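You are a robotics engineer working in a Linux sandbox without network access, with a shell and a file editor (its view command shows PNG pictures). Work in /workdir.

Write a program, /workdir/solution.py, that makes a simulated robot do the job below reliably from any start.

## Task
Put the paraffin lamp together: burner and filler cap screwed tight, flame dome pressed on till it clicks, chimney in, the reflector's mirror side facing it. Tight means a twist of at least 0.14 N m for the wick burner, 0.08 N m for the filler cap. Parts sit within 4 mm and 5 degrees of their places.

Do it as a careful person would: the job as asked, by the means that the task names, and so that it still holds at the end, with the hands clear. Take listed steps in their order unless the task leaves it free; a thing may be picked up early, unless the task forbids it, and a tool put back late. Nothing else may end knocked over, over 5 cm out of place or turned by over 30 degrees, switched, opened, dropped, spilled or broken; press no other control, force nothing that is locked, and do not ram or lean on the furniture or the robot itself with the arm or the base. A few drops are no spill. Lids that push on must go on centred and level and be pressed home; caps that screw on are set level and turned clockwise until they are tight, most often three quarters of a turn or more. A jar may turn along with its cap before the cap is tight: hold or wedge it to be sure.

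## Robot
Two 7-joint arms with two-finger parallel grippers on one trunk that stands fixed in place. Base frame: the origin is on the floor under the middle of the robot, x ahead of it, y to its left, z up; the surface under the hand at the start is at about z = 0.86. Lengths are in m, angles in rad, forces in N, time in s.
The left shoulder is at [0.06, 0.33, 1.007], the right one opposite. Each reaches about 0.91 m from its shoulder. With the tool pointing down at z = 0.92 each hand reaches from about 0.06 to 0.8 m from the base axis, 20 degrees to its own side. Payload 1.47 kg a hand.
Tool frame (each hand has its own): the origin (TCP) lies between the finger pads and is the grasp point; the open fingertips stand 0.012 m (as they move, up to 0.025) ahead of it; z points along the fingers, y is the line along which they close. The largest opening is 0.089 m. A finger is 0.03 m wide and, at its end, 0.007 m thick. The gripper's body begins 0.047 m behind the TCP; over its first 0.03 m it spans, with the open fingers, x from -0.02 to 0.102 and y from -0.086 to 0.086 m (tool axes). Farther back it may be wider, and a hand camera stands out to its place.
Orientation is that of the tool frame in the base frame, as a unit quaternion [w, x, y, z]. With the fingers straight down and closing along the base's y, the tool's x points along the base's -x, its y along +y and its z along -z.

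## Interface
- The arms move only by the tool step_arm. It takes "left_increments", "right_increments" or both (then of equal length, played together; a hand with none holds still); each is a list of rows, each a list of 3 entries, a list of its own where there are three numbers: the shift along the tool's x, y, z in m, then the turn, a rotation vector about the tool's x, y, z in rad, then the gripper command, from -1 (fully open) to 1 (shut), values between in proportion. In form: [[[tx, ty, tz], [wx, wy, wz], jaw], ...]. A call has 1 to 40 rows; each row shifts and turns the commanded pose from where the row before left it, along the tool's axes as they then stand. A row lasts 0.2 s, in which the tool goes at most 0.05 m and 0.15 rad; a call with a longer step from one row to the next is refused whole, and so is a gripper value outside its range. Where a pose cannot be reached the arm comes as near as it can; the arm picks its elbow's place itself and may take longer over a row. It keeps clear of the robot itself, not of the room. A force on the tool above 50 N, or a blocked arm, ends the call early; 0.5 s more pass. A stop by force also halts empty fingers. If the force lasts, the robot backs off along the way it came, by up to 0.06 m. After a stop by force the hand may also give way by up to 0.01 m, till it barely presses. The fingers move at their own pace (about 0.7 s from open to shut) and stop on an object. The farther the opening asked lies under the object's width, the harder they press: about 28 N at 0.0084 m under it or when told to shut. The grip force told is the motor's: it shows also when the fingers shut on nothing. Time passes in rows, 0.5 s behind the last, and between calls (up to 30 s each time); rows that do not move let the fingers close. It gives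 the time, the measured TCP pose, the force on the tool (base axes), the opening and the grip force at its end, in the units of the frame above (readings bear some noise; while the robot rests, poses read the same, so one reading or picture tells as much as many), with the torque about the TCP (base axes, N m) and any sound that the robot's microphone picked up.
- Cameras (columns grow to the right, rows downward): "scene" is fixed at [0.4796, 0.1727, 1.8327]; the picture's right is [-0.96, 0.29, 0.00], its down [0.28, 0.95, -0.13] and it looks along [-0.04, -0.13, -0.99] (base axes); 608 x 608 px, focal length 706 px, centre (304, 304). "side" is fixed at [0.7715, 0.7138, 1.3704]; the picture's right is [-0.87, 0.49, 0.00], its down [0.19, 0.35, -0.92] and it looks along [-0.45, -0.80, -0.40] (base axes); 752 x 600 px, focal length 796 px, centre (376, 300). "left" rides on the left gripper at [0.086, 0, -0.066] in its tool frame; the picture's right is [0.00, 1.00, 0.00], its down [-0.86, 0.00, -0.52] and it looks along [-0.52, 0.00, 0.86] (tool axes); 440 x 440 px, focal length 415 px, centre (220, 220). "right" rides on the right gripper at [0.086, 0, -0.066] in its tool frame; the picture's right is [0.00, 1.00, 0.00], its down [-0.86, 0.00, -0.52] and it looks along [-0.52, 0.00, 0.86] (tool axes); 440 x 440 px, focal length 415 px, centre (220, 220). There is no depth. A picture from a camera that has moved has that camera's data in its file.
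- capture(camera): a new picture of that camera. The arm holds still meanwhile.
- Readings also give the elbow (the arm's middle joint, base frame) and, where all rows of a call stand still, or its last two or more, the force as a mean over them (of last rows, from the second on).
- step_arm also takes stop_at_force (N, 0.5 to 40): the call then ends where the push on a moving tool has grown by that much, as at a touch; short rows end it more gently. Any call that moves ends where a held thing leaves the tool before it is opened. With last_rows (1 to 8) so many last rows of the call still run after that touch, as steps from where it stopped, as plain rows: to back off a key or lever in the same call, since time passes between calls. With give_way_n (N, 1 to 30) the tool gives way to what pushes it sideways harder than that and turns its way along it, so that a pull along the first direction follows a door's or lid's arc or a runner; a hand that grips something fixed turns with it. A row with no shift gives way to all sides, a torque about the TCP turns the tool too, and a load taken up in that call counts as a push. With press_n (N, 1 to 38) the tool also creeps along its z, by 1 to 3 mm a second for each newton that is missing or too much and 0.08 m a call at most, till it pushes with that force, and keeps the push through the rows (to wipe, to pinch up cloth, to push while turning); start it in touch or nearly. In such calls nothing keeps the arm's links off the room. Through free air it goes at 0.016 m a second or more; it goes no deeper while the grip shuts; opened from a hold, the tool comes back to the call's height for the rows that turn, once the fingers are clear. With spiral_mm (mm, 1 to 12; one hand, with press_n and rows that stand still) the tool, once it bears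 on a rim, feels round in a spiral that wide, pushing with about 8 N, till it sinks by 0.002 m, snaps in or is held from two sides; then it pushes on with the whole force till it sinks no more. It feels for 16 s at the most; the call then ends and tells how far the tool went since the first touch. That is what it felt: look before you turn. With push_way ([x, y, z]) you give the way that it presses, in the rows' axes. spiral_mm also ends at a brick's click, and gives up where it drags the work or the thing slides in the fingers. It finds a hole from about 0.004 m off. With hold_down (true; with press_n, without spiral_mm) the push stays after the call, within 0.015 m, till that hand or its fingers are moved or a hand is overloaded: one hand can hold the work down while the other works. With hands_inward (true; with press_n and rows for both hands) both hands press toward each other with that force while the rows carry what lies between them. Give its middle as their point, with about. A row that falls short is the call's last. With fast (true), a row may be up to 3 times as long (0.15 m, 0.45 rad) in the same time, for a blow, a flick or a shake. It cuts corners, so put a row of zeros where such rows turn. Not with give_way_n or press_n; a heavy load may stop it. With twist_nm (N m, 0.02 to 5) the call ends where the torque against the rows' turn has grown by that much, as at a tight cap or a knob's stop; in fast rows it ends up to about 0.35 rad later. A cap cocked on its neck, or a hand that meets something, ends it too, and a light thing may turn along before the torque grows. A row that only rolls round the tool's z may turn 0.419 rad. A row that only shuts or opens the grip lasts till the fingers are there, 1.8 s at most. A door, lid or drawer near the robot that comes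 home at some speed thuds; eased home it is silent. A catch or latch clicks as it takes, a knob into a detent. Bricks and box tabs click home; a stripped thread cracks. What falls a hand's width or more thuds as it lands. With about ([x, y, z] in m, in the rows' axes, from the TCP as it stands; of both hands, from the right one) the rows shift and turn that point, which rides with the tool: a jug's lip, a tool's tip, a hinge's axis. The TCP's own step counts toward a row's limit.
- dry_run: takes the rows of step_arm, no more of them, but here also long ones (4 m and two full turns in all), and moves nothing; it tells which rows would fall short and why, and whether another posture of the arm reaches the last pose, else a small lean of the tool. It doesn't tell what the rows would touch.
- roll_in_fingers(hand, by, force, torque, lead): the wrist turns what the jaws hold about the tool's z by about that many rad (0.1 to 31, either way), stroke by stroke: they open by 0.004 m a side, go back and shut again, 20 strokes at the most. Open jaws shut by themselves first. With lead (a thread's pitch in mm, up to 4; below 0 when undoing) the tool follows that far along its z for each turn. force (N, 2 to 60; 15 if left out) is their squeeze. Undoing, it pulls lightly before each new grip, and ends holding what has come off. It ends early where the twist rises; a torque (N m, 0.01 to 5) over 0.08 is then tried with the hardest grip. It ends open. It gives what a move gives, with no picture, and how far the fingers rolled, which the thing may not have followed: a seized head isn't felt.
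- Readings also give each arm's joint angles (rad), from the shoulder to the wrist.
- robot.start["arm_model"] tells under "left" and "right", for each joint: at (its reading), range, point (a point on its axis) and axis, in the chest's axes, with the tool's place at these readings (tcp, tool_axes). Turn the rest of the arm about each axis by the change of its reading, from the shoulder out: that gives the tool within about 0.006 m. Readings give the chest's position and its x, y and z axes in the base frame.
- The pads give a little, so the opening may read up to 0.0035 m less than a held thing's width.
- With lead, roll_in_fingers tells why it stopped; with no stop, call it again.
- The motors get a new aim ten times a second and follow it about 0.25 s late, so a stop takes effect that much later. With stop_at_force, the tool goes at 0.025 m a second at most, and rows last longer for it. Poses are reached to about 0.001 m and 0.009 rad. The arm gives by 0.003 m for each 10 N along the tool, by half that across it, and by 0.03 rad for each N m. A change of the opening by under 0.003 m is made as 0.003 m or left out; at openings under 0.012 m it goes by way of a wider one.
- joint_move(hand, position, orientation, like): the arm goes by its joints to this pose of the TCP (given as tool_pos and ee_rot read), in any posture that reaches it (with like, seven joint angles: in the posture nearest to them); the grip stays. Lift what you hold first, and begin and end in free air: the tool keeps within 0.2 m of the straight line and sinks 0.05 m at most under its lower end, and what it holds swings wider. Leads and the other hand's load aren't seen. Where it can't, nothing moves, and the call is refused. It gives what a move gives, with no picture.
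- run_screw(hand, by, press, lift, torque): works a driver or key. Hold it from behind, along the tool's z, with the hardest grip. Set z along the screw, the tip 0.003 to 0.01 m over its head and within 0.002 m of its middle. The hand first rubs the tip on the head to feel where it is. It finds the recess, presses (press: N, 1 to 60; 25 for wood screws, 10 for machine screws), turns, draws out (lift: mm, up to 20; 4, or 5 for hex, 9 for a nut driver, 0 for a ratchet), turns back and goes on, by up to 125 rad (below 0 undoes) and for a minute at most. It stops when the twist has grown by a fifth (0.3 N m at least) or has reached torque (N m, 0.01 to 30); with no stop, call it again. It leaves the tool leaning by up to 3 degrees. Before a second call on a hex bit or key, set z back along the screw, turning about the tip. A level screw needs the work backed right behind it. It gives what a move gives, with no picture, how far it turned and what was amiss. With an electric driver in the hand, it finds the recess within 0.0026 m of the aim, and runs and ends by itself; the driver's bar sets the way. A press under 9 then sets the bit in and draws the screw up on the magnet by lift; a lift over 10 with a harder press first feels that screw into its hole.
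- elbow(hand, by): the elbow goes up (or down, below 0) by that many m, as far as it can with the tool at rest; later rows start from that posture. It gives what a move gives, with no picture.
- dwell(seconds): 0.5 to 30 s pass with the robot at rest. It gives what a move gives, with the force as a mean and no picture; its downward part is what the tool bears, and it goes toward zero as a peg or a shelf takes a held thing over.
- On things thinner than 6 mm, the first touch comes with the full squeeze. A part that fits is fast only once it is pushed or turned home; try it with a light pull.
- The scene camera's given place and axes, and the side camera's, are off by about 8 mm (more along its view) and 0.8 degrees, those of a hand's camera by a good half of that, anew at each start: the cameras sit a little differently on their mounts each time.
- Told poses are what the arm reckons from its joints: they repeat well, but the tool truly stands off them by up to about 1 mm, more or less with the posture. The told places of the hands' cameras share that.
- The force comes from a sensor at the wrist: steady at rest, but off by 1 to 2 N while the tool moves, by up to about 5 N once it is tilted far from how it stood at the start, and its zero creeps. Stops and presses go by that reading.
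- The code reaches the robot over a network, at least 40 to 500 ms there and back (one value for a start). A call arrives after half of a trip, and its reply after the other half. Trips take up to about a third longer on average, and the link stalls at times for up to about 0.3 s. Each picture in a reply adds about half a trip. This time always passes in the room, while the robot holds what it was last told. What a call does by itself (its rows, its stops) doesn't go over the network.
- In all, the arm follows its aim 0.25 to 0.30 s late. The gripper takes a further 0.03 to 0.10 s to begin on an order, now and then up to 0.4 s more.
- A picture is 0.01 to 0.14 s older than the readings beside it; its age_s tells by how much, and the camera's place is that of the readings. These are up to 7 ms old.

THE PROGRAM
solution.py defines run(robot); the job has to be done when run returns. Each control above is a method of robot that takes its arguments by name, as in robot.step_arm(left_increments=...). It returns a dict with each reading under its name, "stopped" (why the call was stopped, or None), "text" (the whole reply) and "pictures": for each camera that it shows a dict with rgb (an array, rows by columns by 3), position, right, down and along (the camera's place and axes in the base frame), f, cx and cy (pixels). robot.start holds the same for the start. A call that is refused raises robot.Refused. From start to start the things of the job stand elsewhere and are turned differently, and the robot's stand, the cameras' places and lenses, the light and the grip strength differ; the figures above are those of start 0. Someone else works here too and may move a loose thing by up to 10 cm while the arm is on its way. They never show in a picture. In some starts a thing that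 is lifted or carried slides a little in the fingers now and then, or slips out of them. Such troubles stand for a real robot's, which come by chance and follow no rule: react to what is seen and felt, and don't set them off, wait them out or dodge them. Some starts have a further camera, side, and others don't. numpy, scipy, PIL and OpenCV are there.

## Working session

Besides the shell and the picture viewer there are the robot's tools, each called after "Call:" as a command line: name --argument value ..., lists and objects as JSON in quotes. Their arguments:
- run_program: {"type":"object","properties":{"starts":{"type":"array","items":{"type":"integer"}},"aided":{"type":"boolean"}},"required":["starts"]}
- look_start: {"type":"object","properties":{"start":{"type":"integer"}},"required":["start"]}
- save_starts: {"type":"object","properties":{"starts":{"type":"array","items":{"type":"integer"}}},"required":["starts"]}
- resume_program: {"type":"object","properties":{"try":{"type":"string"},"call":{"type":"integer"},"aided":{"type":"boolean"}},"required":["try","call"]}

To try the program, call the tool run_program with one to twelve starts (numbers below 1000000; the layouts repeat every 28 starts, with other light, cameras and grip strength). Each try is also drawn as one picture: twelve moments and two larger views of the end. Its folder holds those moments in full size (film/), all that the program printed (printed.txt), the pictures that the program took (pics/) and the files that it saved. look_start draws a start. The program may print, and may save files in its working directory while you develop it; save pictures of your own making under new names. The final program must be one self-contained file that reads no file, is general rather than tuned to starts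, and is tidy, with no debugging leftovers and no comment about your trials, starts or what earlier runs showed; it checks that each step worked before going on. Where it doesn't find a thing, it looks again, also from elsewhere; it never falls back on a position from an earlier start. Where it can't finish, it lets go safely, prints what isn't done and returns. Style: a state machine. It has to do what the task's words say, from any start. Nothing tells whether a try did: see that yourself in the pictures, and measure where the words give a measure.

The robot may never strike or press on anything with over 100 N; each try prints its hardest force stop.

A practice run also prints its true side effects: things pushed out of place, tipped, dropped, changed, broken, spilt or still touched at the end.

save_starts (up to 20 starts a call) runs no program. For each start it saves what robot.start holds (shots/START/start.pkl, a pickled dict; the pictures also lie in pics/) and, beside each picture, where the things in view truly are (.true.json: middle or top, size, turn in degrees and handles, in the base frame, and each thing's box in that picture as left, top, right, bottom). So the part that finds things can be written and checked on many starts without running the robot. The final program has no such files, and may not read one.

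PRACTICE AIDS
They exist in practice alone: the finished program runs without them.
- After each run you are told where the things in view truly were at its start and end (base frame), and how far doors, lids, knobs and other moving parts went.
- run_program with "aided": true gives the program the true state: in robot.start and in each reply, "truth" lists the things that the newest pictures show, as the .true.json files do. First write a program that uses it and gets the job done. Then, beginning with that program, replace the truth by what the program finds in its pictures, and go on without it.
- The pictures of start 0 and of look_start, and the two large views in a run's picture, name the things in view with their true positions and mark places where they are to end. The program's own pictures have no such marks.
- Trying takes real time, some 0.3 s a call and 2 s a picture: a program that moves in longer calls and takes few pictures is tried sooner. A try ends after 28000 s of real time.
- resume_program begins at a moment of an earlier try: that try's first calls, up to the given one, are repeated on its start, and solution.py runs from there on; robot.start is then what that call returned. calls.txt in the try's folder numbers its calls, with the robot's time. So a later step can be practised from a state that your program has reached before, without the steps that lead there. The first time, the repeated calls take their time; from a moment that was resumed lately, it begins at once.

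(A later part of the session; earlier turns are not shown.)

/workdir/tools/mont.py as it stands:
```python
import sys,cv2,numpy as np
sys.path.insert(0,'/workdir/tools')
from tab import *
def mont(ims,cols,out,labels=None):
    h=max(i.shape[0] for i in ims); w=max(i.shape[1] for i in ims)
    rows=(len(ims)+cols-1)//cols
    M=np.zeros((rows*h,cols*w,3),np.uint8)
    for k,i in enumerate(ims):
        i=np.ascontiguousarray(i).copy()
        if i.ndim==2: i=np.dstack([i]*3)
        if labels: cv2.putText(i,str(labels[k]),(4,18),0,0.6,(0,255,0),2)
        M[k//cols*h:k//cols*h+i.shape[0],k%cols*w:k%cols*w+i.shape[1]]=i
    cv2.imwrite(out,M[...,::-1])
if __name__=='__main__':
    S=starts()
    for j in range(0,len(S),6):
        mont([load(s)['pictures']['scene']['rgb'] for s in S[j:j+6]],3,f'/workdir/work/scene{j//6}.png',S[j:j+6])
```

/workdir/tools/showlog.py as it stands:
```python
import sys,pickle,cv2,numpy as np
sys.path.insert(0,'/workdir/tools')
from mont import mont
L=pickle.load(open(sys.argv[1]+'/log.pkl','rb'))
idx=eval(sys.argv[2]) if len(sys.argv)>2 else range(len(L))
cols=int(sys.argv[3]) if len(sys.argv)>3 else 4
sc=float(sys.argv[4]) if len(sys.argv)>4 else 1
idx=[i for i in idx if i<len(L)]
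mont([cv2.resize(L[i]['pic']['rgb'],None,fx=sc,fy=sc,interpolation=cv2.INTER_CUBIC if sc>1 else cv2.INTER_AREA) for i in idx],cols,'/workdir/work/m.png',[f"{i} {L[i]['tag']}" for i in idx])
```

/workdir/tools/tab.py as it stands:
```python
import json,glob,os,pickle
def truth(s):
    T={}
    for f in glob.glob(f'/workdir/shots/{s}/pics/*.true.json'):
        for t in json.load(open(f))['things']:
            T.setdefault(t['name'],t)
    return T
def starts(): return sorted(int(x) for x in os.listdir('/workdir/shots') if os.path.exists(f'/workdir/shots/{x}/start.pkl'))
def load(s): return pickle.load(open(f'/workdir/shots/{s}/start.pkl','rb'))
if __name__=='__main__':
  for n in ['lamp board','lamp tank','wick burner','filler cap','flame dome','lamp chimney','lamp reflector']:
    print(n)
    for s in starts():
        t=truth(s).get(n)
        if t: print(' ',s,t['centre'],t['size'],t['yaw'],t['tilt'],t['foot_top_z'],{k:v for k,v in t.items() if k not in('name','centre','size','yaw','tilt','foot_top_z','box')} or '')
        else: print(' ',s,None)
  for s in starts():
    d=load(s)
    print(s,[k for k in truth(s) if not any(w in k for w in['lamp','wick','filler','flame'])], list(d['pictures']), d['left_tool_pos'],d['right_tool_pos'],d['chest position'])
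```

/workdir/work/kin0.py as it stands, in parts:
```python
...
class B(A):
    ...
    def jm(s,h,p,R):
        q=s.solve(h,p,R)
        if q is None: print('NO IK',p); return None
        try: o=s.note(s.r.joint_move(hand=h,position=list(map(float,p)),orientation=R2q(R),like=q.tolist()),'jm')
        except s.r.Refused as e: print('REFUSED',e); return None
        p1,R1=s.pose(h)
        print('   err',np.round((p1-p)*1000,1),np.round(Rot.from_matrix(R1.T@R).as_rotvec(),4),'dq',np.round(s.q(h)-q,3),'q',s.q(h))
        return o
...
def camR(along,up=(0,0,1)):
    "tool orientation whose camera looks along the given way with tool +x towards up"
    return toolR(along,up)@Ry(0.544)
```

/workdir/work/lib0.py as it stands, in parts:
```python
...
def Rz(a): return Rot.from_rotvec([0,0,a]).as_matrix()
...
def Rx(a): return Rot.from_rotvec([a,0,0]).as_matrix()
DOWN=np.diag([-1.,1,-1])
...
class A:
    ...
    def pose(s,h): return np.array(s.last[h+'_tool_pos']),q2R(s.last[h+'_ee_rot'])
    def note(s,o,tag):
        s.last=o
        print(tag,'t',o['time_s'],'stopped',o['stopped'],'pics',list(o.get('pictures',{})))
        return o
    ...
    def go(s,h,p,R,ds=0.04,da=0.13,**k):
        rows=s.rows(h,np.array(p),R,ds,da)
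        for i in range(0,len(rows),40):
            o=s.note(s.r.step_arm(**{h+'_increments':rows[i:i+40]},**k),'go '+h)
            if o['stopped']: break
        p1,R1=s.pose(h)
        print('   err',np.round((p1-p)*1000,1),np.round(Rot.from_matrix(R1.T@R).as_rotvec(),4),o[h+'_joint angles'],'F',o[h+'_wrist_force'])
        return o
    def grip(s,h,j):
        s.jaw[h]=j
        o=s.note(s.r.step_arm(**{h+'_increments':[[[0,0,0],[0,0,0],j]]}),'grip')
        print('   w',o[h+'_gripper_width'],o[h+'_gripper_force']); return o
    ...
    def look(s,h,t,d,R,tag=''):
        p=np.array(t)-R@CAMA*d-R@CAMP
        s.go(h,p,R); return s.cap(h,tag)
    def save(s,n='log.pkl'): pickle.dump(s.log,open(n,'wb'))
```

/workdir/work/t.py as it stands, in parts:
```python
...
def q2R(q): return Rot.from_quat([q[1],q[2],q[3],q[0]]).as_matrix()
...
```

View /workdir/work/m.png

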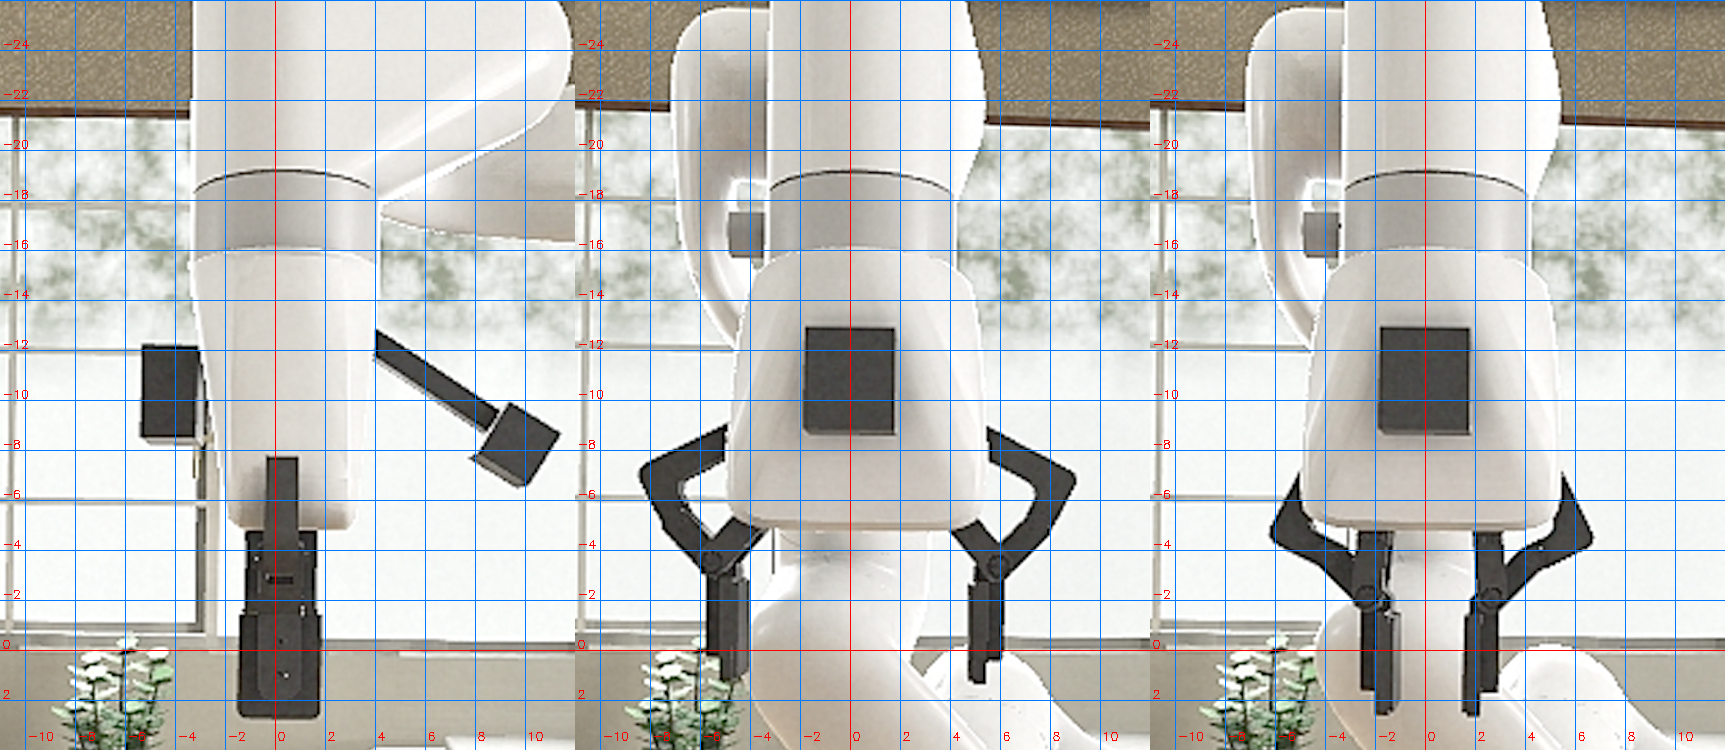

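```bash
cd /workdir; cat > work/geo0.py <<'E'
import numpy as np, cv2, pickle, sys
from scipy.spatial.transform import Rotation as Rot
from scipy.optimize import least_squares
sys.path.insert(0,'/workdir/tools')
from mont import mont
class V:
    def __init__(s,pic):
        s.rgb=pic['rgb']; s.C0=np.array(pic['position']); u,_,v=np.linalg.svd(np.array([pic['right'],pic['down'],pic['along']])); s.R0=u@v
        s.f=pic['f']; s.c=np.array([pic['cx'],pic['cy']])-0.5
        im=s.rgb.astype(np.float32)@np.array([[.33,.8,.4],[.33,-.8,.4],[.33,0,-.8]],np.float32)
        s.im=cv2.GaussianBlur(im,(0,0),0.7); s.set(np.zeros(6))
    def set(s,k):
        s.C=s.C0+s.R0.T@k[:3]; s.R=Rot.from_rotvec(k[3:]).as_matrix().T@s.R0
    def proj(s,P):
        d=(P-s.C)@s.R.T; return s.c+s.f*d[...,:2]/d[...,2:]
    def ray(s,uv): return np.r_[(np.array(uv)-s.c)/s.f,1]@s.R
    def measure(s,P,T,reach):
        uv=s.proj(P); t=s.proj(P+1e-4*T)-uv; t/=np.linalg.norm(t,axis=1)[:,None]+1e-12; n=t[:,::-1]*[1,-1]
        k=np.arange(-reach-1,reach+1.01,0.5); pr=0
        for o in(-1.2,0,1.2):
            g=(uv[:,None]+k[None,:,None]*n[:,None]+o*t[:,None]).astype(np.float32)
            pr=pr+cv2.remap(s.im,g[...,0],g[...,1],cv2.INTER_LINEAR,borderMode=cv2.BORDER_REPLICATE)/3
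        G=np.linalg.norm(pr[:,2:]-pr[:,:-2],axis=2); k=k[1:-1]
        pk=(G[:,1:-1]>=G[:,2:])&(G[:,1:-1]>G[:,:-2])
        sc=pk*np.sqrt(G[:,1:-1])*np.exp(-0.5*(k[1:-1]/(0.6*reach))**2); j=sc.argmax(1)+1; i=np.arange(len(P))
        a,b,c=G[i,j-1],G[i,j],G[i,j+1]; off=k[j]+0.25*(a-c)/np.minimum(a-2*b+c,-1e-6)
        w=(sc.max(1)>0)*b*b/(b*b+25)*((uv>3)&(uv<s.rgb.shape[0]-4)).all(1)
        return uv+n*np.clip(off,-reach,reach)[:,None],n,w
def frame(a):
    a=a/np.linalg.norm(a); x=np.cross([0,1,0] if abs(a[1])<.9 else [1,0,0],a); x/=np.linalg.norm(x); return np.column_stack([x,np.cross(a,x),a])
def hidden(prof,P,C):
    res=0.00025; pr=np.array(prof); W=int(pr[:,0].max()/res)+3; H=int(pr[:,1].max()/res)+3
    m=np.zeros((H,W),np.uint8); cv2.fillPoly(m,[np.round(pr/res).astype(np.int32)],1)
    m=cv2.erode(np.hstack([m[:,::-1],m]),np.ones((3,3),np.uint8),borderValue=0)[:,W:]
    d=C-P; d/=np.linalg.norm(d,axis=1)[:,None]
    X=P[:,None]+d[:,None]*np.arange(0.0008,0.2,0.0005)[None,:,None]
    r=np.round(np.hypot(X[...,0],X[...,1])/res).astype(int); z=np.round(X[...,2]/res).astype(int)
    ok=(r<W)&(z>=0)&(z<H)
    return (ok&(m[np.clip(z,0,H-1),np.clip(r,0,W-1)]>0)).any(1)
def contour(prof,rings,sides,C,n=60):
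    prof=np.array(prof); a=np.arange(n)*2*np.pi/n; P=[];T=[]
    for i in rings:
        r,z=prof[i]; P.append(np.c_[r*np.cos(a),r*np.sin(a),np.full(n,z)]); T.append(np.c_[-np.sin(a),np.cos(a),0*a])
    for i in sides:
        (r0,z0),(r1,z1)=prof[i],prof[i+1]; k=(r1-r0)/(z1-z0)
        c=np.clip((r0+k*(C[2]-z0))/np.hypot(C[0],C[1]),-1,1); s=np.linspace(.1,.9,10)
        for sg in(-1,1):
            ph=np.arctan2(C[1],C[0])+sg*np.arccos(c); A=np.array([r0*np.cos(ph),r0*np.sin(ph),z0]); B=np.array([r1*np.cos(ph),r1*np.sin(ph),z1])
            P.append(A+s[:,None]*(B-A)); T.append(np.tile((B-A)/np.linalg.norm(B-A),(10,1)))
    return np.vstack(P),np.vstack(T)
def bundle(views,parts,x,sig,reaches=(8,6,4,3,2,2),fingers=True):
    "parts: list of (fn(x,C,mask)->P,T,vis, view indices); x: dict of params incl. cam0..cam5"
    names=[k for k in x if sig.get(k,0)>0]; x0=dict(x); x=dict(x)
    cam=lambda x,v:np.array([x[f'{getattr(v,"cam","cam")}{i}'] for i in range(6)])
    for reach in reaches:
        M=[]
        for fn,ids in parts:
            for i in ids:
                v=views[i]; v.set(cam(x,v)); P,T,vis=fn(x,v.C,True)
                if vis.sum()<3: continue
                t,n,w=v.measure(P[vis],T[vis],reach)
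                dark=cv2.dilate(((v.rgb.max(2)<60)&(np.arange(v.rgb.shape[0])[:,None]>290)).astype(np.uint8),np.ones((7,7),np.uint8))
                ti=np.clip(t.round().astype(int),0,439); 
                if fingers: w=w*(dark[ti[:,1],ti[:,0]]==0)
                M.append((fn,v,vis,t,n,w))
        def res(p):
            y=dict(x); y.update({k:x0[k]+a*sig[k] for k,a in zip(names,p)}); out=[]
            for fn,v,vis,t,n,w in M:
                v.set(cam(y,v)); out.append(np.sqrt(w)*((v.proj(fn(y,v.C,False)[0][vis])-t)*n).sum(1))
            return np.r_[np.concatenate(out),0.3*p]
        r=least_squares(res,[(x[k]-x0[k])/sig[k] for k in names],loss='cauchy',f_scale=reach/4,max_nfev=8)
        x.update({k:x0[k]+a*sig[k] for k,a in zip(names,r.x)})
        print(reach,'med',np.median(np.abs(r.fun[r.fun!=0])).round(3))
    for v in views: v.set(cam(x,v))
    return x
def solid(posefn,proffn,rings,sides,glass=False):
    def fn(x,C,mask):
        o,a=posefn(x); F=frame(np.array(a,float)); prof=proffn(x); Cl=F.T@(C-o)
        P,T=contour(prof,rings,sides,Cl)
        return o+P@F.T,T@F.T,((~hidden(prof,P,Cl) if not glass else np.ones(len(P),bool)) if mask else None)
    return fn
def show(views,parts,x,sel,half=75,sc=4,cols=3,out='/workdir/work/m.png',raw=False):
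    ims=[]
    for i,pi in sel:
        v=views[i]; c=v.proj(parts[pi][0](x,v.C,False)[0]); c=((c.min(0)+c.max(0))/2).round()
        A=np.array([[sc,0,-(c[0]-half)*sc],[0,sc,-(c[1]-half)*sc]],float)
        im=cv2.warpAffine(v.rgb,A,(2*half*sc,2*half*sc),flags=cv2.INTER_CUBIC)
        if raw: ims.append(im.copy())
        for fn,ids in parts:
            if i in ids:
                P,T,vis=fn(x,v.C,True)
                for u in v.proj(P[vis])*sc+A[:,2]: cv2.circle(im,tuple(u.round().astype(int)),1,(0,255,255),-1)
        ims.append(im)
    mont(ims,cols,out)
E
cat > work/g1.py <<'E'
from geo0 import *
L=pickle.load(open('/workdir/runs/004_start6/log.pkl','rb'))
views=[V(l['pic']) for l in L[:16]]
mm=0.001
x=dict(tx=547,ty=-25,tz=872,R=80,H1=50,Rt=71,H=60,nr=17.5,nh=74,nri=15,fr=10.2,fh=74,fri=8,fx=0,fy=-58,
 bx=508,by=-270,bz=860,b_r0=20.5,b_z1=24,b_r1=29,b_z2=40,b_ri=26.5,b_zf=27,b_rb=13,b_zb=37,b_rt=6,b_zt=49,b_rw=4,
 dx=663,dy=-160,dz=872,d_r=16.5,d_z1=22,d_r1=16,d_rt=10,d_ri=7.5,
 cx=484,cy=-180,cz=872,c_r=13.3)
sig={k:2. for k in x}; 
for k in('tz','bz','dz','cz'): sig[k]=0
for k in('tx','ty','bx','by','dx','dy','cx','cy'): sig[k]=0.3
for i in range(6): x[f'cam{i}']=0; sig[f'cam{i}']=0.005 if i<3 else 0.008
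up=[0,0,1]
P=lambda *a:np.array(a)*mm
tank=solid(lambda x:(P(x['tx'],x['ty'],x['tz']),up),lambda x:P((0,0),(x['R'],0),(x['R'],x['H1']),(x['Rt'],x['H']),(0,x['H'])),[1,2,3],[1])
neck=solid(lambda x:(P(x['tx'],x['ty'],x['tz']+x['H']),up),lambda x:P((0,0),(x['nr'],0),(x['nr'],x['nh']-x['H']-2),(x['nri'],x['nh']-x['H']),(0,x['nh']-x['H'])),[1,2,3],[1])
fil=solid(lambda x:(P(x['tx']+x['fx'],x['ty']+x['fy'],x['tz']+x['H']),up),lambda x:P((0,0),(x['fr'],0),(x['fr'],x['fh']-x['H']-2),(x['fri'],x['fh']-x['H']),(0,x['fh']-x['H'])),[1,2,3],[1])
bur=solid(lambda x:(P(x['bx'],x['by'],x['bz']),up),lambda x:P((0,0),(x['b_r0'],0),(x['b_r0'],x['b_z1']),(x['b_r1'],x['b_z1']),(x['b_r1'],x['b_z2']),(x['b_ri'],x['b_z2']),(x['b_ri'],x['b_zf']),(x['b_rb'],x['b_zf']),(x['b_rb'],x['b_zb']),(x['b_rt'],x['b_zb']),(x['b_rt'],x['b_zt']),(x['b_rw'],x['b_zt']),(x['b_rw'],53),(0,53)),[1,3,4,5,7,8,12],[1,3,9])
dome=solid(lambda x:(P(x['dx'],x['dy'],x['dz']),up),lambda x:P((0,0),(x['d_r'],0),(x['d_r1'],x['d_z1']),(x['d_rt'],30),(x['d_ri'],30),(x['d_ri'],10),(0,10)),[1,2,3,4],[1,2])
cap=solid(lambda x:(P(x['cx'],x['cy'],x['cz']),up),lambda x:P((0,0),(x['c_r'],0),(x['c_r'],18),(0,18)),[1,2],[1])
parts=[(tank,[6,7,8,9]),(neck,[6,7,8,9]),(fil,[6,7,8,9]),(bur,[0,1,2,3,5]),(dome,[10,11,12]),(cap,[13,14,15])]
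if __name__=='__main__':
  x=bundle(views,parts,x,{k:v for k,v in sig.items() if k[:3]=='cam'},(16,12,8,6))
  x=bundle(views,parts,x,sig,(6,5,4,3,2,2))
  print({k:round(float(v),4 if k[:3]=='cam' else 1) for k,v in x.items()})
  pickle.dump(x,open('x6.pkl','wb'))
  show(views,parts,x,[(0,3),(1,3),(3,3),(8,1),(11,4),(14,5)])
E
cd work; time python3 g1.py
```

```text
16 med 2.966
12 med 2.385
8 med 1.659
6 med 1.312
6 med 0.916
5 med 0.696
4 med 0.627
3 med 0.576
2 med 0.514
2 med 0.484
{'tx': 545.8, 'ty': -24.2, 'tz': 872.0, 'R': 80.3, 'H1': 46.0, 'Rt': 72.1, 'H': 54.5, 'nr': 16.7, 'nh': 68.6, 'nri': 14.5, 'fr': 9.5, 'fh': 68.3, 'fri': 6.8, 'fx': -0.2, 'fy': -57.8, 'bx': 509.8, 'by': -266.5, 'bz': 860.0, 'b_r0': 22.2, 'b_z1': 17.1, 'b_r1': 29.3, 'b_z2': 39.9, 'b_ri': 27.1, 'b_zf': 13.7, 'b_rb': 12.7, 'b_zb': 36.7, 'b_rt': 5.0, 'b_zt': 49.2, 'b_rw': 4.0, 'dx': 663.5, 'dy': -157.0, 'dz': 872.0, 'd_r': 17.2, 'd_z1': 24.0, 'd_r1': 14.9, 'd_rt': 7.9, 'd_ri': 7.9, 'cx': 484.1, 'cy': -177.5, 'cz': 872.0, 'c_r': 13.3, 'cam0': 0.0057, 'cam1': -0.0003, 'cam2': -0.0053, 'cam3': 0.0118, 'cam4': -0.0192, 'cam5': 0.005}
real	0m20.619s
user	0m25.694s
sys	0m0.321s
```

View /workdir/work/m.png

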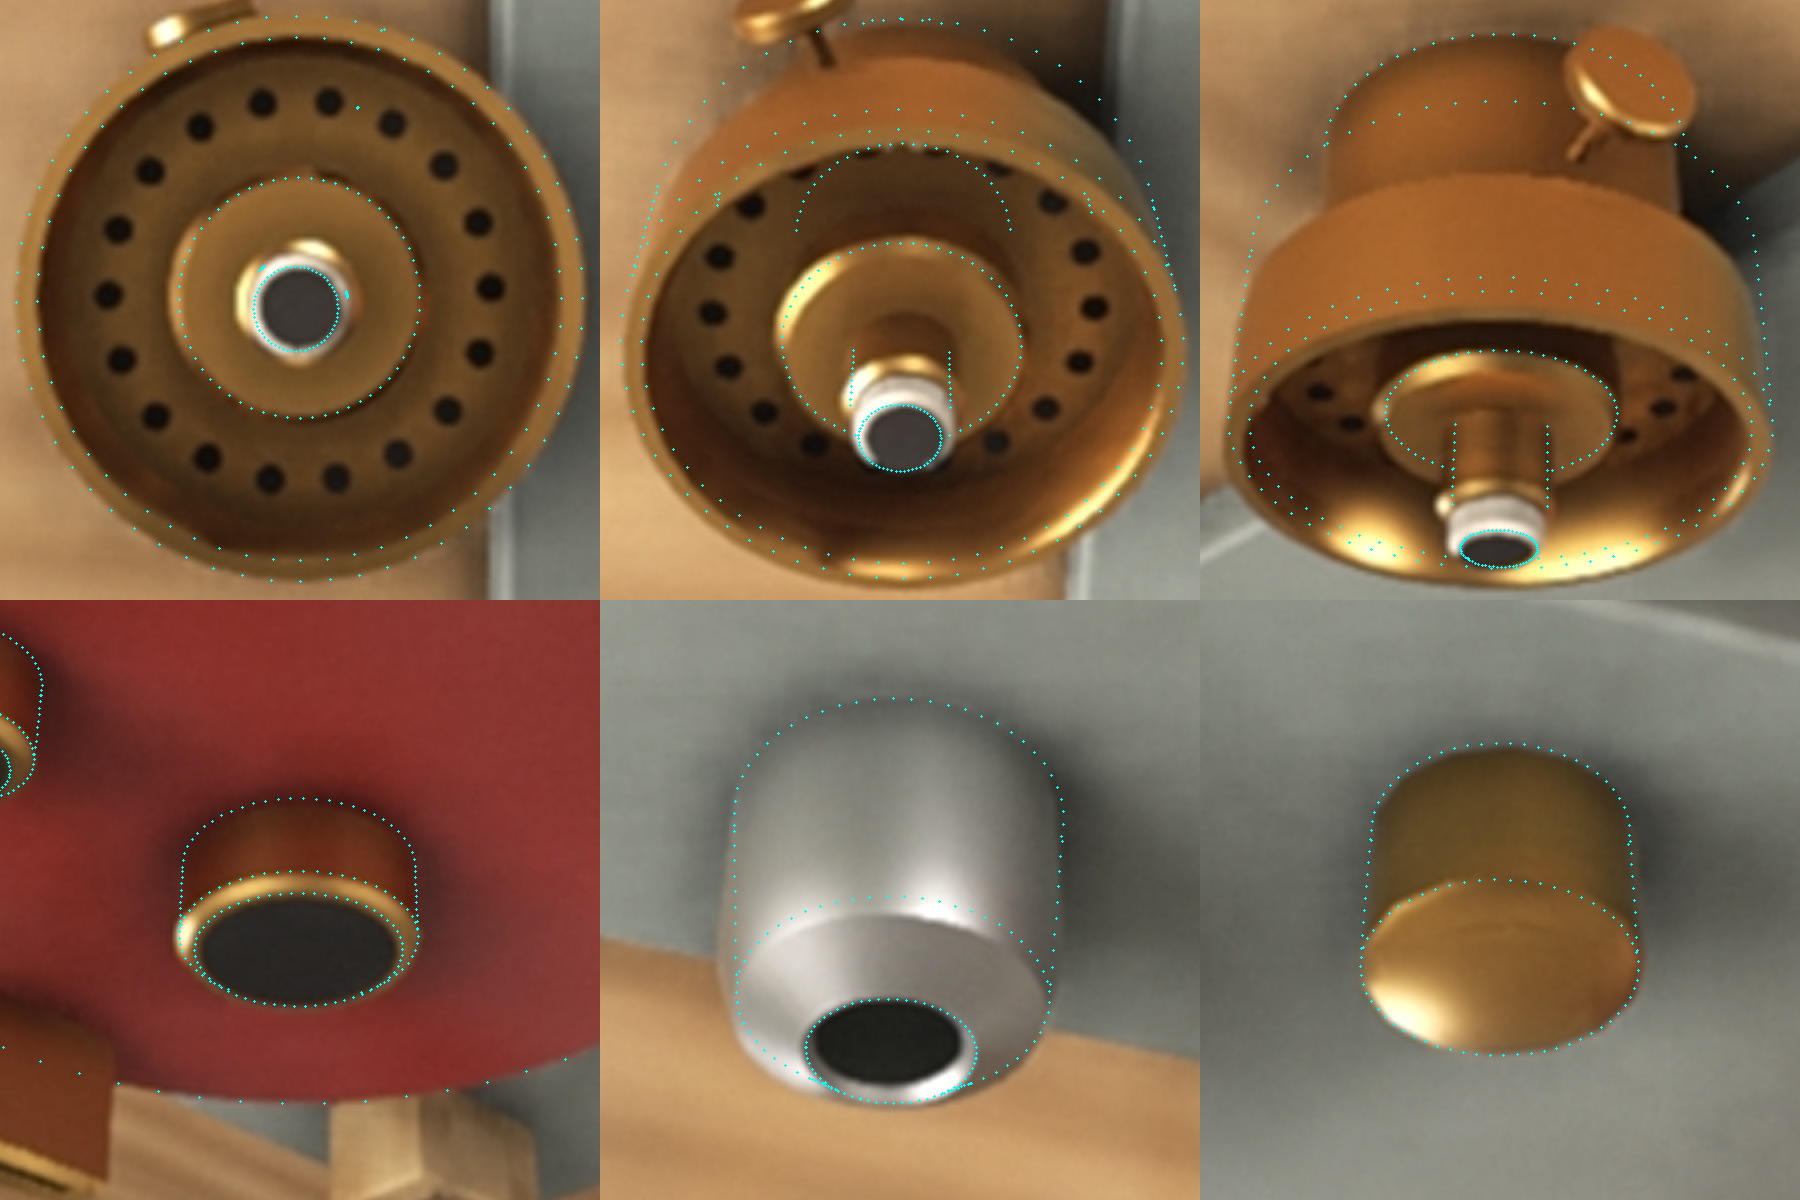

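```bash
cd /workdir; cat > work/exp0.py <<'E'
def tipz(w): return 0.012+np.sqrt(0.055**2-(w/2-0.0089)**2)-0.042
def jaw(w): return float(np.clip(1-2*w/0.0888,-1,1))
def brief(o,h): print('   ',{k:o[k] for k in o if k not in('text','pictures','truth') and (k.startswith(h) and 'joint' not in k and 'elbow' not in k or not k.startswith(('left','right','chest')))})
def tr(a,name):
    for c in('scene','side'):
        o=a.r.capture(camera=c)
        for t in o['truth']:
            if t['name']==name: print('   TRUTH',t); return t
E
cat work/lib0.py work/kin0.py work/exp0.py > solution.py; cat >> solution.py <<'E'
def run(robot):
    a=B(robot); h='right'
    T={t['name']:t for t in robot.start['truth']}
    a.jm('left',[0.36,0.3,1.25],DOWN)
    R=Rz(-1.57)@DOWN
    P=np.array([0.42,-0.1,1.16]); RL=camR([0,-1,0])
    a.go('left',[0.42,0.15,1.2],RL)
    tank=np.array(T['lamp tank']['centre'])
    for name,w,zt,dest,zd in(('wick burner',0.058,0.028,[0,0],0.975),('filler cap',0.027,0.005,[0,-0.058],0.955),('flame dome',0.033,0.015,[0,0],1.01)):
        c=np.array(T[name]['centre']); foot=T[name]['foot_top_z'][0]
        if name=='wick burner':
            pass
        g=np.r_[c[:2],foot+zt+tipz(w)]
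        a.grip(h,jaw(min(0.088,w+0.025)))
        Rg=Rz(-0.6)@DOWN
        a.jm(h,np.r_[g[:2],1.08],Rg); a.go(h,g,Rg,ds=0.025); a.grip(h,1); a.go(h,np.r_[g[:2],1.1],Rg)
        a.go(h,P,R)
        mid=P-[0,0,zt+tipz(w)-T[name]['size'][2]/2]
        a.look('left',mid,0.18,RL,name); a.last=robot.dwell(seconds=0.6); a.cap('left',name); a.cap('right',name)
        a.go('left',[0.42,0.15,1.2],RL)
        Rb=Rx(0.7)@R
        a.go(h,P,Rb); mid=P+Rb[:,2]*0.03
        a.look('left',mid,0.2,RL,name); a.last=robot.dwell(seconds=0.6); a.cap('left',name)
        a.go('left',[0.42,0.15,1.2],RL)
        a.go(h,P,R)
        d=np.r_[tank[:2]+dest,zd+tipz(w)+zt]
        a.go(h,np.r_[d[:2],1.12],Rg); a.go(h,d,Rg); a.go(h,d,Rg); a.cap('right','above')
        o=a.go(h,d-[0,0,0.06],Rg,ds=0.003,stop_at_force=4); brief(o,h); print('foot z',a.pose(h)[0][2]-tipz(w)-zt)
        o=a.note(robot.step_arm(right_increments=[[[0,0,0],[0,0,0],1]]*10,press_n=8 if name!='flame dome' else 30,spiral_mm=4),'spiral'); brief(o,h); print('foot z',a.pose(h)[0][2]-tipz(w)-zt)
        tr(a,name)
        if name!='flame dome':
            o=a.note(robot.roll_in_fingers(hand=h,by=12,torque=0.2 if w>0.04 else 0.12,lead=2),'roll'); brief(o,h); print('foot z',a.pose(h)[0][2]-tipz(w)-zt)
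            tr(a,name); tr(a,'lamp tank')
        a.grip(h,jaw(w+0.015))
        a.go(h,np.r_[d[:2],1.12],a.pose(h)[1])
        a.cap('right','after')
    a.save()
E
```

```text
(no output)
```

Call:
run_program --starts '[6]' --aided true

```text
start 6: the program ran to its end; ended at 248 s after 95 calls; force stops 1, the hardest at 50 N; side effects: none; picture: runs/007_start6/film.png
truly, at the start (base frame, m): lamp chimney middle [0.457, 0.149, 0.954], turned 77.0 degrees; lamp reflector middle [0.645, 0.13, 0.95], turned -90.0 degrees; filler cap middle [0.484, -0.18, 0.881], turned 25.0 degrees; wick burner middle [0.508, -0.27, 0.886], turned -69.0 degrees; flame dome middle [0.663, -0.16, 0.887], turned 58.0 degrees; lamp tank middle [0.547, -0.025, 0.913], turned -90.0 degrees; lamp board middle [0.572, -0.025, 0.88], turned -90.0 degrees
truly, at the end (base frame, m): lamp chimney middle [0.592, 0.148, 0.899], turned -152.0 degrees; lamp reflector middle [0.646, 0.13, 0.95], turned -90.0 degrees; filler cap middle [0.734, -0.054, 0.874], turned 56.0 degrees; wick burner middle [0.527, -0.042, 0.957], turned 172.0 degrees; flame dome middle [0.61, 0.018, 0.889], turned -58.0 degrees; lamp tank middle [0.527, -0.044, 0.913], turned -117.0 degrees; lamp board middle [0.572, -0.025, 0.88], turned -90.0 degrees; soda bottle middle [0.81, -0.2, 0.96], turned -90.0 degrees; pecan middle [0.825, -0.075, 0.87], turned -10.0 degrees; pecan middle [0.825, -0.13, 0.87], turned -10.0 degrees; pecan middle [0.87, -0.075, 0.87], turned -10.0 degrees; nut cracker middle [0.87, 0.01, 0.897], turned -90.0 degrees; pecan middle [0.87, -0.13, 0.87], turned -10.0 degrees; tumbler middle [0.88, 0.15, 0.903], turned -90.0 degrees; orange half middle [0.752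, 0.302, 0.891], turned -90.0 degrees
 2.501, 1.726, 1.84, -2.299] F [0.3, 0.3, -2.8]
go right t 217.8 stopped None pics []
   err [0.  0.1 0.9] [ 0.0057 -0.0028 -0.0036] [1.101, -0.148, -0.473, 1.627, -0.068, 1.642, -0.941] F [-0.2, 0.0, -0.7]
go right t 220.2 stopped None pics []
   err [0.2 0.2 0.1] [ 0.0019 -0.0006  0.0052] [0.855, 0.445, -0.461, 1.047, 0.195, 1.688, -2.089] F [-0.4, 0.1, 0.3]
go right t 221.5 stopped None pics []
   err [-0.4 -0.3 -0.4] [-0.0025 -0.0013 -0.0011] [0.944, 0.386, -0.508, 1.351, 0.185, 1.456, -2.096] F [0.1, 0.1, -0.6]
go right t 223.2 stopped None pics []
   err [-0.3 -0.1  0. ] [-0.0025 -0.0013 -0.0011] [0.942, 0.386, -0.506, 1.347, 0.185, 1.457, -2.096] F [-0.2, 0.0, -0.4]
go right t 227.2 stopped stopped in row 15 (right hand): the force on the tool changed by as much as was asked; the commanded pose now lies on the row's line, as far along as the tool got pics []
   err [-0.7 -0.2 24.6] [ 0.0025  0.0013 -0.0011] [0.951, 0.37, -0.492, 1.471, 0.176, 1.34, -2.093] F [-0.4, -0.4, 0.6]
    {'stopped': "stopped in row 15 (right hand): the force on the tool changed by as much as was asked; the commanded pose now lies on the row's line, as far along as the tool got", 'time_s': 227.2, 'right_tool_pos': [0.5463, -0.0252, 1.0141], 'right_ee_rot': [0.001, 0.296, 0.955, 0.001], 'right_wrist_force': [-0.4, -0.4, 0.6], 'right_wrist_torque': [0.04, -0.04, -0.01], 'right_gripper_width': 0.0327, 'right_gripper_force': 27.9, 'stops so far': '1, the hardest at 50 N', 'stopped in row 15 (right hand)': "the force on the tool changed by as much as was asked; the commanded pose now lies on the row's line, as far along as the tool got"}
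foot z 0.9746276216785057
spiral t 244.6 stopped None pics []
    {'stopped': None, 'time_s': 244.6, 'right_tool_pos': [0.5418, -0.022, 1.0096], 'right_ee_rot': [0.002, 0.304, 0.953, 0.002], 'right_wrist_force': [-1.4, -2.5, 7.3], 'right_mean force': [-0.44, -0.13, 7.6], 'right_wrist_torque': [-0.04, 0.04, 0.0], 'right_gripper_width': 0.0321, 'right_gripper_force': 27.5, 'the right tool went since the first touch': [-0.0044, 0.0032, -0.0045], 'stops so far': '1, the hardest at 50 N'}
foot z 0.9701276216785057
   TRUTH {'name': 'flame dome', 'centre': [0.542, -0.022, 0.989], 'size': [0.033, 0.033, 0.03], 'yaw': 69.0, 'tilt': 0, 'foot_top_z': [0.974, 1.004]}
grip t 246.5 stopped None pics []
   w 0.0483 0.2
go right t 247.9 stopped None pics []
   err [ 0.6  1.3 -6. ] [0. 0. 0.] [0.84, 0.433, -0.424, 1.079, 0.176, 1.66, -2.058] F [-0.2, 0.2, -0.5]
```

```bash
cd /workdir; grep -v "^go .* None pics\|^jm .*None\|^   err.*F \[-\?0\.., -\?0\.., -\?0\..\]" runs/007_start6/printed.txt | cut -c1-700 | sed "s/'stopped': \"[^\"]*\", //" | head -70; python3 tools/showlog.py runs/007_start6 "[i for i in range(30) if i%6]" 5 0.8
```

```text
   err [-0.2  0.3 -0.1] [ 0.     0.    -0.002] dq [-0.015  0.002  0.007  0.001  0.004 -0.002 -0.01 ] q [ 0.911 -0.48  -0.475  1.574 -0.234  1.99  -2.758]
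   err [-0.3 -0.1 -0.1] [-0.0012 -0.002   0.0007] [0.864, -0.26, -0.988, 2.501, 1.744, 1.868, -2.288] F [-0.1, 0.6, -1.7]
grip t 7.1 stopped None pics []
   w 0.0829 0.0
   err [-0.2  0.8 -0.1] [ 0.0013 -0.0025 -0.0011] dq [-0.031  0.005  0.028 -0.002  0.01   0.002 -0.005] q [ 0.922 -0.124 -0.735  1.815 -0.08   1.421 -2.339]
grip t 13.2 stopped None pics []
   w 0.0564 27.7
   err [ 0.3 -0.1 -0.2] [ 0.0004  0.0087 -0.0051] [1.058, 0.229, -0.756, 2.463, 2.208, 2.005, -2.553] F [0.1, 0.5, -1.7]
   err [ 0.8  0.2 -0.2] [-0.0056  0.0024  0.0015] [0.867, -0.264, -0.993, 2.499, 1.742, 1.862, -2.285] F [0.6, 0.1, -1.8]
   err [-0.2  0.8 -0.2] [-0.0039 -0.0008 -0.0011] [1.019, 0.213, -0.829, 2.508, 2.119, 2.077, -2.548] F [0.4, 0.1, -1.8]
   err [-0.3 -0.5  0.7] [ 0.0011  0.0031 -0.0039] [0.887, -0.272, -1.005, 2.499, 1.735, 1.854, -2.292] F [0.3, 0.3, -1.9]
go right t 42.7 stopped stopped in row 15 (right hand): the force on the tool changed by as much as was asked; the commanded pose now lies on the row's line, as far along as the tool got pics []
    {'time_s': 42.7, 'right_tool_pos': [0.5466, -0.0244, 0.9826], 'right_ee_rot': [-0.001, 0.295, 0.956, -0.001], 'right_wrist_force': [0.2, -0.2, 0.2], 'right_wrist_torque': [0.0, 0.05, 0.0], 'right_gripper_width': 0.0564, 'right_gripper_force': 28.0, 'stopped in row 15 (right hand)': "the force on the tool changed by as much as was asked; the commanded pose now lies on the row's line, as far along as the tool got"}
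foot z 0.933404394719859
spiral t 60.0 stopped None pics []
    {'stopped': None, 'time_s': 60.0, 'right_tool_pos': [0.5453, -0.0279, 0.9821], 'right_ee_rot': [-0.005, 0.315, 0.949, -0.005], 'right_wrist_force': [-1.3, 12.7, 6.5], 'right_mean force': [-0.77, -0.06, 6.76], 'right_wrist_torque': [-0.15, 0.13, -0.05], 'right_gripper_width': 0.0564, 'right_gripper_force': 28.0, 'the right tool went since the first touch': [-0.0015, -0.0035, -0.0006]}
foot z 0.932904394719859
   TRUTH {'name': 'wick burner', 'centre': [0.543, -0.03, 0.96], 'size': [0.058, 0.063, 0.053], 'yaw': -71.0, 'tilt': 0, 'foot_top_z': [0.933, 0.987]}
roll t 108.1 stopped None pics []
    {'stopped': None, 'time_s': 108.1, 'right_tool_pos': [0.5269, -0.0452, 0.9786], 'right_ee_rot': [0.013, 0.998, -0.058, -0.009], 'right_wrist_force': [-0.1, 0.1, -0.2], 'right_mean force': [-0.04, 0.08, -0.22], 'right_wrist_torque': [0.0, -0.02, -0.01], 'right_gripper_width': 0.0883, 'right_gripper_force': 0.0, 'fingers rolled': 12.008, 'strokes': 5}
foot z 0.929404394719859
   TRUTH {'name': 'wick burner', 'centre': [0.528, -0.049, 0.957], 'size': [0.058, 0.063, 0.053], 'yaw': 19.0, 'tilt': 0, 'foot_top_z': [0.93, 0.983]}
   TRUTH {'name': 'lamp tank', 'centre': [0.527, -0.046, 0.913], 'size': [0.16, 0.16, 0.082], 'yaw': -117.0, 'tilt': 0, 'foot_top_z': [0.872, 0.954]}
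grip t 110.0 stopped None pics []
   w 0.0737 0.1
grip t 113.3 stopped None pics []
   w 0.0524 0.0
   err [ 0.4 -0.1 -0.6] [0.     0.     0.0014] dq [-0.159  0.009  0.148  0.     0.018 -0.001 -0.016] q [ 0.656 -0.101 -0.297  1.826 -0.03   1.414 -2.178]
grip t 120.9 stopped None pics []
   w 0.0267 27.9
   err [-0.2  0.4 -0.1] [ 0.0005 -0.0027 -0.0019] [1.077, 0.232, -0.773, 2.466, 2.22, 2.019, -2.546] F [0.3, 0.5, -2.4]
   err [-0.8 -0.2  0.1] [-0.003   0.0011  0.0033] [0.892, -0.276, -1.012, 2.501, 1.733, 1.852, -2.286] F [0.2, 0.1, -2.1]
   err [ 0.6 -1.2 -0.5] [ 0.0019 -0.0027  0.0005] [1.047, 0.229, -0.853, 2.501, 2.131, 2.091, -2.541] F [-0.1, 0.5, -2.0]
   err [-1.1 -0.4  0.7] [ 0.0011  0.0055 -0.0039] [0.916, -0.293, -1.031, 2.499, 1.723, 1.833, -2.29] F [0.2, 0.1, -2.4]
   err [ 1.3  0.9 12.1] [0.0221 0.0036 0.0008] [0.56, 0.23, -0.105, 1.674, 0.033, 1.218, -2.096] F [-0.8, -0.6, 15.9]
   err [ 1.6  1.  11.9] [0.0215 0.0017 0.0033] [0.557, 0.236, -0.103, 1.669, 0.035, 1.222, -2.1] F [-4.2, -1.3, 30.9]
go right t 147.6 stopped stopped in row 2 (right hand): the force on the tool changed by as much as was asked; the commanded pose now lies on the row's line, as far along as the tool got pics []
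   err [ 2.6  1.6 72.4] [0.0259 0.0025 0.0052] [0.552, 0.232, -0.098, 1.672, 0.035, 1.215, -2.101] F [0.6, 0.8, 2.2]
    {'time_s': 147.6, 'right_tool_pos': [0.5496, -0.0814, 0.9972], 'right_ee_rot': [0.005, 0.293, 0.956, 0.012], 'right_wrist_force': [0.6, 0.8, 2.2], 'right_wrist_torque': [0.06, 0.0, -0.01], 'right_gripper_width': 0.0267, 'right_gripper_force': 28.0, 'stopped in row 2 (right hand)': "the force on the tool changed by as much as was asked; the commanded pose now lies on the row's line, as far along as the tool got"}
foot z 0.9673927012159876
spiral t 157.2 stopped stopped in row 10 (right hand): the force on the tool passed its limit at 50 N (the readings are from after the stop); the commanded pose is now the measured one pics []
    {'stopped': 'stopped in row 10 (right hand): the force on the tool passed its limit at 50 N (the readings are from after the stop); the commanded pose is now the measured one', 'time_s': 157.2, 'right_tool_pos': [0.5539, -0.0878, 0.979], 'right_ee_rot': [0.007, 0.277, 0.961, 0.007], 'right_wrist_force': [-0.2, 0.6, 0.4], 'right_mean force': [-0.16, -1.07, 6.6], 'right_wrist_torque': [-0.08, 0.0, 0.0], 'right_gripper_width': 0.0267, 'right_gripper_force': 28.4, 'the right tool went since the first touch': [0.004, -0.0064, -0.0184], 'stops so far': '1, the hardest at 50 N', 'stopped in row 10 (right hand)': 'the force on the tool passed its limit at 50 N (the readings are from after the st
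foot z 0.9491927012159876
   TRUTH {'name': 'filler cap', 'centre': [0.554, -0.088, 0.958], 'size': [0.027, 0.027, 0.018], 'yaw': 27.0, 'tilt': 1, 'foot_top_z': [0.948, 0.967]}
roll t 178.6 stopped the grip shut on nothing pics []
    {'stopped': 'the grip shut on nothing', 'time_s': 178.6, 'right_tool_pos': [0.549, -0.0997, 0.9744], 'right_ee_rot': [0.007, 0.046, 0.999, 0.005], 'right_wrist_force': [-0.1, 0.2, 0.4], 'right_mean force': [-0.11, 0.08, 0.34], 'right_wrist_torque': [-0.03, -0.02, 0.0], 'right_gripper_width': 0.0, 'right_gripper_force': 17.6, 'stops so far': '1, the hardest at 50 N', 'fingers rolled': 5.411, 'strokes': 2}
foot z 0.9445927012159877
   TRUTH {'name': 'filler cap', 'centre': [0.734, -0.054, 0.874], 'size': [0.027, 0.027, 0.018], 'yaw': 56.0, 'tilt': 90, 'foot_top_z': [0.856, 0.891]}
   TRUTH {'name': 'lamp tank', 'centre': [0.527, -0.044, 0.913], 'size': [0.16, 0.16, 0.082], 'yaw': -116.0, 'tilt': 0, 'foot_top_z': [0.872, 0.954]}
grip t 180.7 stopped None pics []
   w 0.0416 0.1
grip t 184.7 stopped None pics []
   w 0.0581 0.2
   err [ 0.2  0.  -0.8] [-0.0025 -0.0013 -0.0011] dq [-0.014 -0.002  0.032 -0.003 -0.021 -0.     0.008] q [ 0.517  0.707 -0.545  0.773  0.347  1.731 -2.4  ]
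grip t 196.2 stopped None pics []
   w 0.0327 28.2
   err [ 0.3 -0.4 -0.2] [ 0.0032 -0.0039 -0.0002] [1.141, 0.271, -0.84, 2.464, 2.244, 2.056, -2.536] F [0.5, 0.5, -2.5]
   err [-0.6  0.   1.4] [0.0007 0.0062 0.0012] [0.923, -0.3, -1.037, 2.498, 1.721, 1.824, -2.286] F [0.4, 0.7, -2.6]
   err [ 0.4 -0.2 -0. ] [ 0.0005  0.0036 -0.0019] [1.14, 0.244, -0.951, 2.506, 2.145, 2.105, -2.527] F [0.5, 0.9, -2.9]
   err [-0.2  0.8 -0.7] [-0.0014 -0.0046 -0.0025] [0.942, -0.29, -1.061, 2.501, 1.726, 1.84, -2.299] F [0.3, 0.3, -2.8]
go right t 227.2 stopped stopped in row 15 (right hand): the force on the tool changed by as much as was asked; the commanded pose now lies on the row's line, as far along as the tool got pics []
    {'time_s': 227.2, 'right_tool_pos': [0.5463, -0.0252, 1.0141], 'right_ee_rot': [0.001, 0.296, 0.955, 0.001], 'right_wrist_force': [-0.4, -0.4, 0.6], 'right_wrist_torque': [0.04, -0.04, -0.01], 'right_gripper_width': 0.0327, 'right_gripper_force': 27.9, 'stops so far': '1, the hardest at 50 N', 'stopped in row 15 (right hand)': "the force on the tool changed by as much as was asked; the commanded pose now lies on the row's line, as far along as the tool got"}
foot z 0.9746276216785057
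spiral t 244.6 stopped None pics []
    {'stopped': None, 'time_s': 244.6, 'right_tool_pos': [0.5418, -0.022, 1.0096], 'right_ee_rot': [0.002, 0.304, 0.953, 0.002], 'right_wrist_force': [-1.4, -2.5, 7.3], 'right_mean force': [-0.44, -0.13, 7.6], 'right_wrist_torque': [-0.04, 0.04, 0.0], 'right_gripper_width': 0.0321, 'right_gripper_force': 27.5, 'the right tool went since the first touch': [-0.0044, 0.0032, -0.0045], 'stops so far': '1, the hardest at 50 N'}
foot z 0.9701276216785057
   TRUTH {'name': 'flame dome', 'centre': [0.542, -0.022, 0.989], 'size': [0.033, 0.033, 0.03], 'yaw': 69.0, 'tilt': 0, 'foot_top_z': [0.974, 1.004]}
grip t 246.5 stopped None pics []
   w 0.0483 0.2
```

View /workdir/runs/007_start6/film.png

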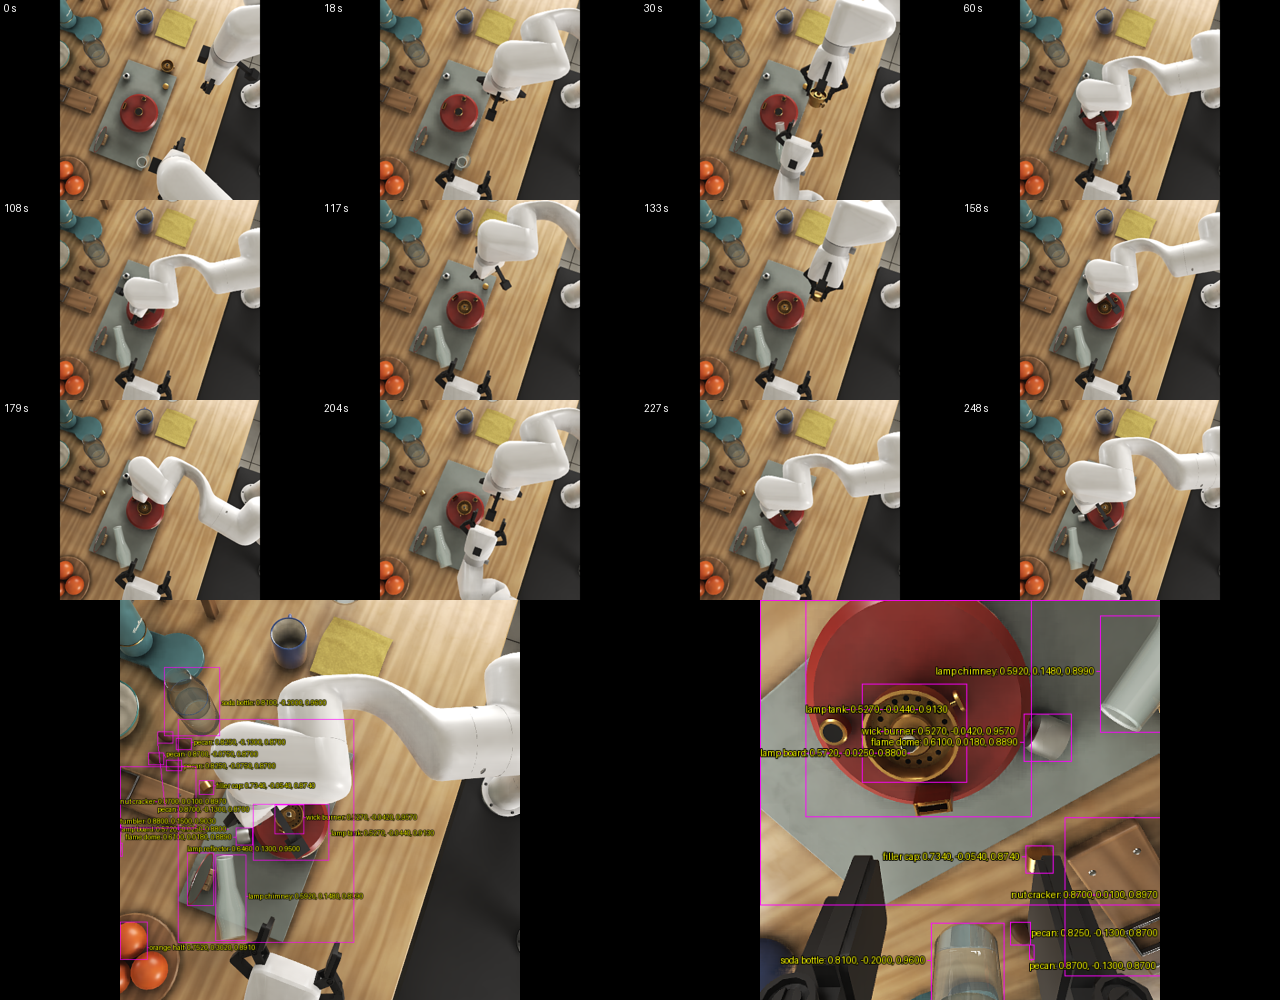

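```bash
cd /workdir; cat work/lib0.py work/kin0.py > work/t.py; cat >> work/t.py <<'E'
import sys,cv2; sys.path.insert(0,'tools')
from mont import mont
L=pickle.load(open('runs/007_start6/log.pkl','rb'))
print([(i,l['tag'],l['cam']) for i,l in enumerate(L)])
def proj(pic,P):
    d=P-pic['position']; z=d@pic['along']; return np.stack([pic['cx']+pic['f']*(d@pic['right'])/z,pic['cy']+pic['f']*(d@pic['down'])/z],-1)
ims=[]
for i in (1,8,15):
    l=L[i]; p=np.array(l['read']['right_tool_pos']); R=q2R(l['read']['right_ee_rot'])
    s=0.00014
    u,z=np.meshgrid(np.arange(-0.042,0.042,s),np.arange(-0.02,0.064,s))
    P=p+u[...,None]*R[:,1]+z[...,None]*R[:,2]
    uv=proj(l['pic'],P).astype(np.float32)-0.5
    im=cv2.remap(l['pic']['rgb'],uv[...,0],uv[...,1],cv2.INTER_CUBIC)
    im=(255*(im/255.)**0.7).astype(np.uint8)
    for a in range(-40,42,10):
        x=int(round((a/1000+0.042)/s)); cv2.line(im,(x,0),(x,2000),(0,120,255),1); cv2.putText(im,str(a),(x+2,590),0,0.4,(255,0,0),1)
    for a in range(-10,64,10):
        y=int(round((a/1000+0.02)/s)); cv2.line(im,(0,y),(2000,y),(0,120,255),1); cv2.putText(im,str(a),(2,y-2),0,0.4,(255,0,0),1)
    ims.append(im)
for i in (3,10,17): ims.append(cv2.resize(L[i]['pic']['rgb'][120:320,120:320],(600,600),interpolation=cv2.INTER_CUBIC))
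for i in (2,9,16): ims.append(cv2.resize(L[i]['pic']['rgb'][140:440,70:370],(600,600),interpolation=cv2.INTER_CUBIC))
mont(ims,3,'work/m.png')
E
python3 work/t.py
```

```text
[(0, 'wick burner', 'left'), (1, 'wick burner', 'left'), (2, 'wick burner', 'right'), (3, 'wick burner', 'left'), (4, 'wick burner', 'left'), (5, 'above', 'right'), (6, 'after', 'right'), (7, 'filler cap', 'left'), (8, 'filler cap', 'left'), (9, 'filler cap', 'right'), (10, 'filler cap', 'left'), (11, 'filler cap', 'left'), (12, 'above', 'right'), (13, 'after', 'right'), (14, 'flame dome', 'left'), (15, 'flame dome', 'left'), (16, 'flame dome', 'right'), (17, 'flame dome', 'left'), (18, 'flame dome', 'left'), (19, 'above', 'right'), (20, 'after', 'right')]
```

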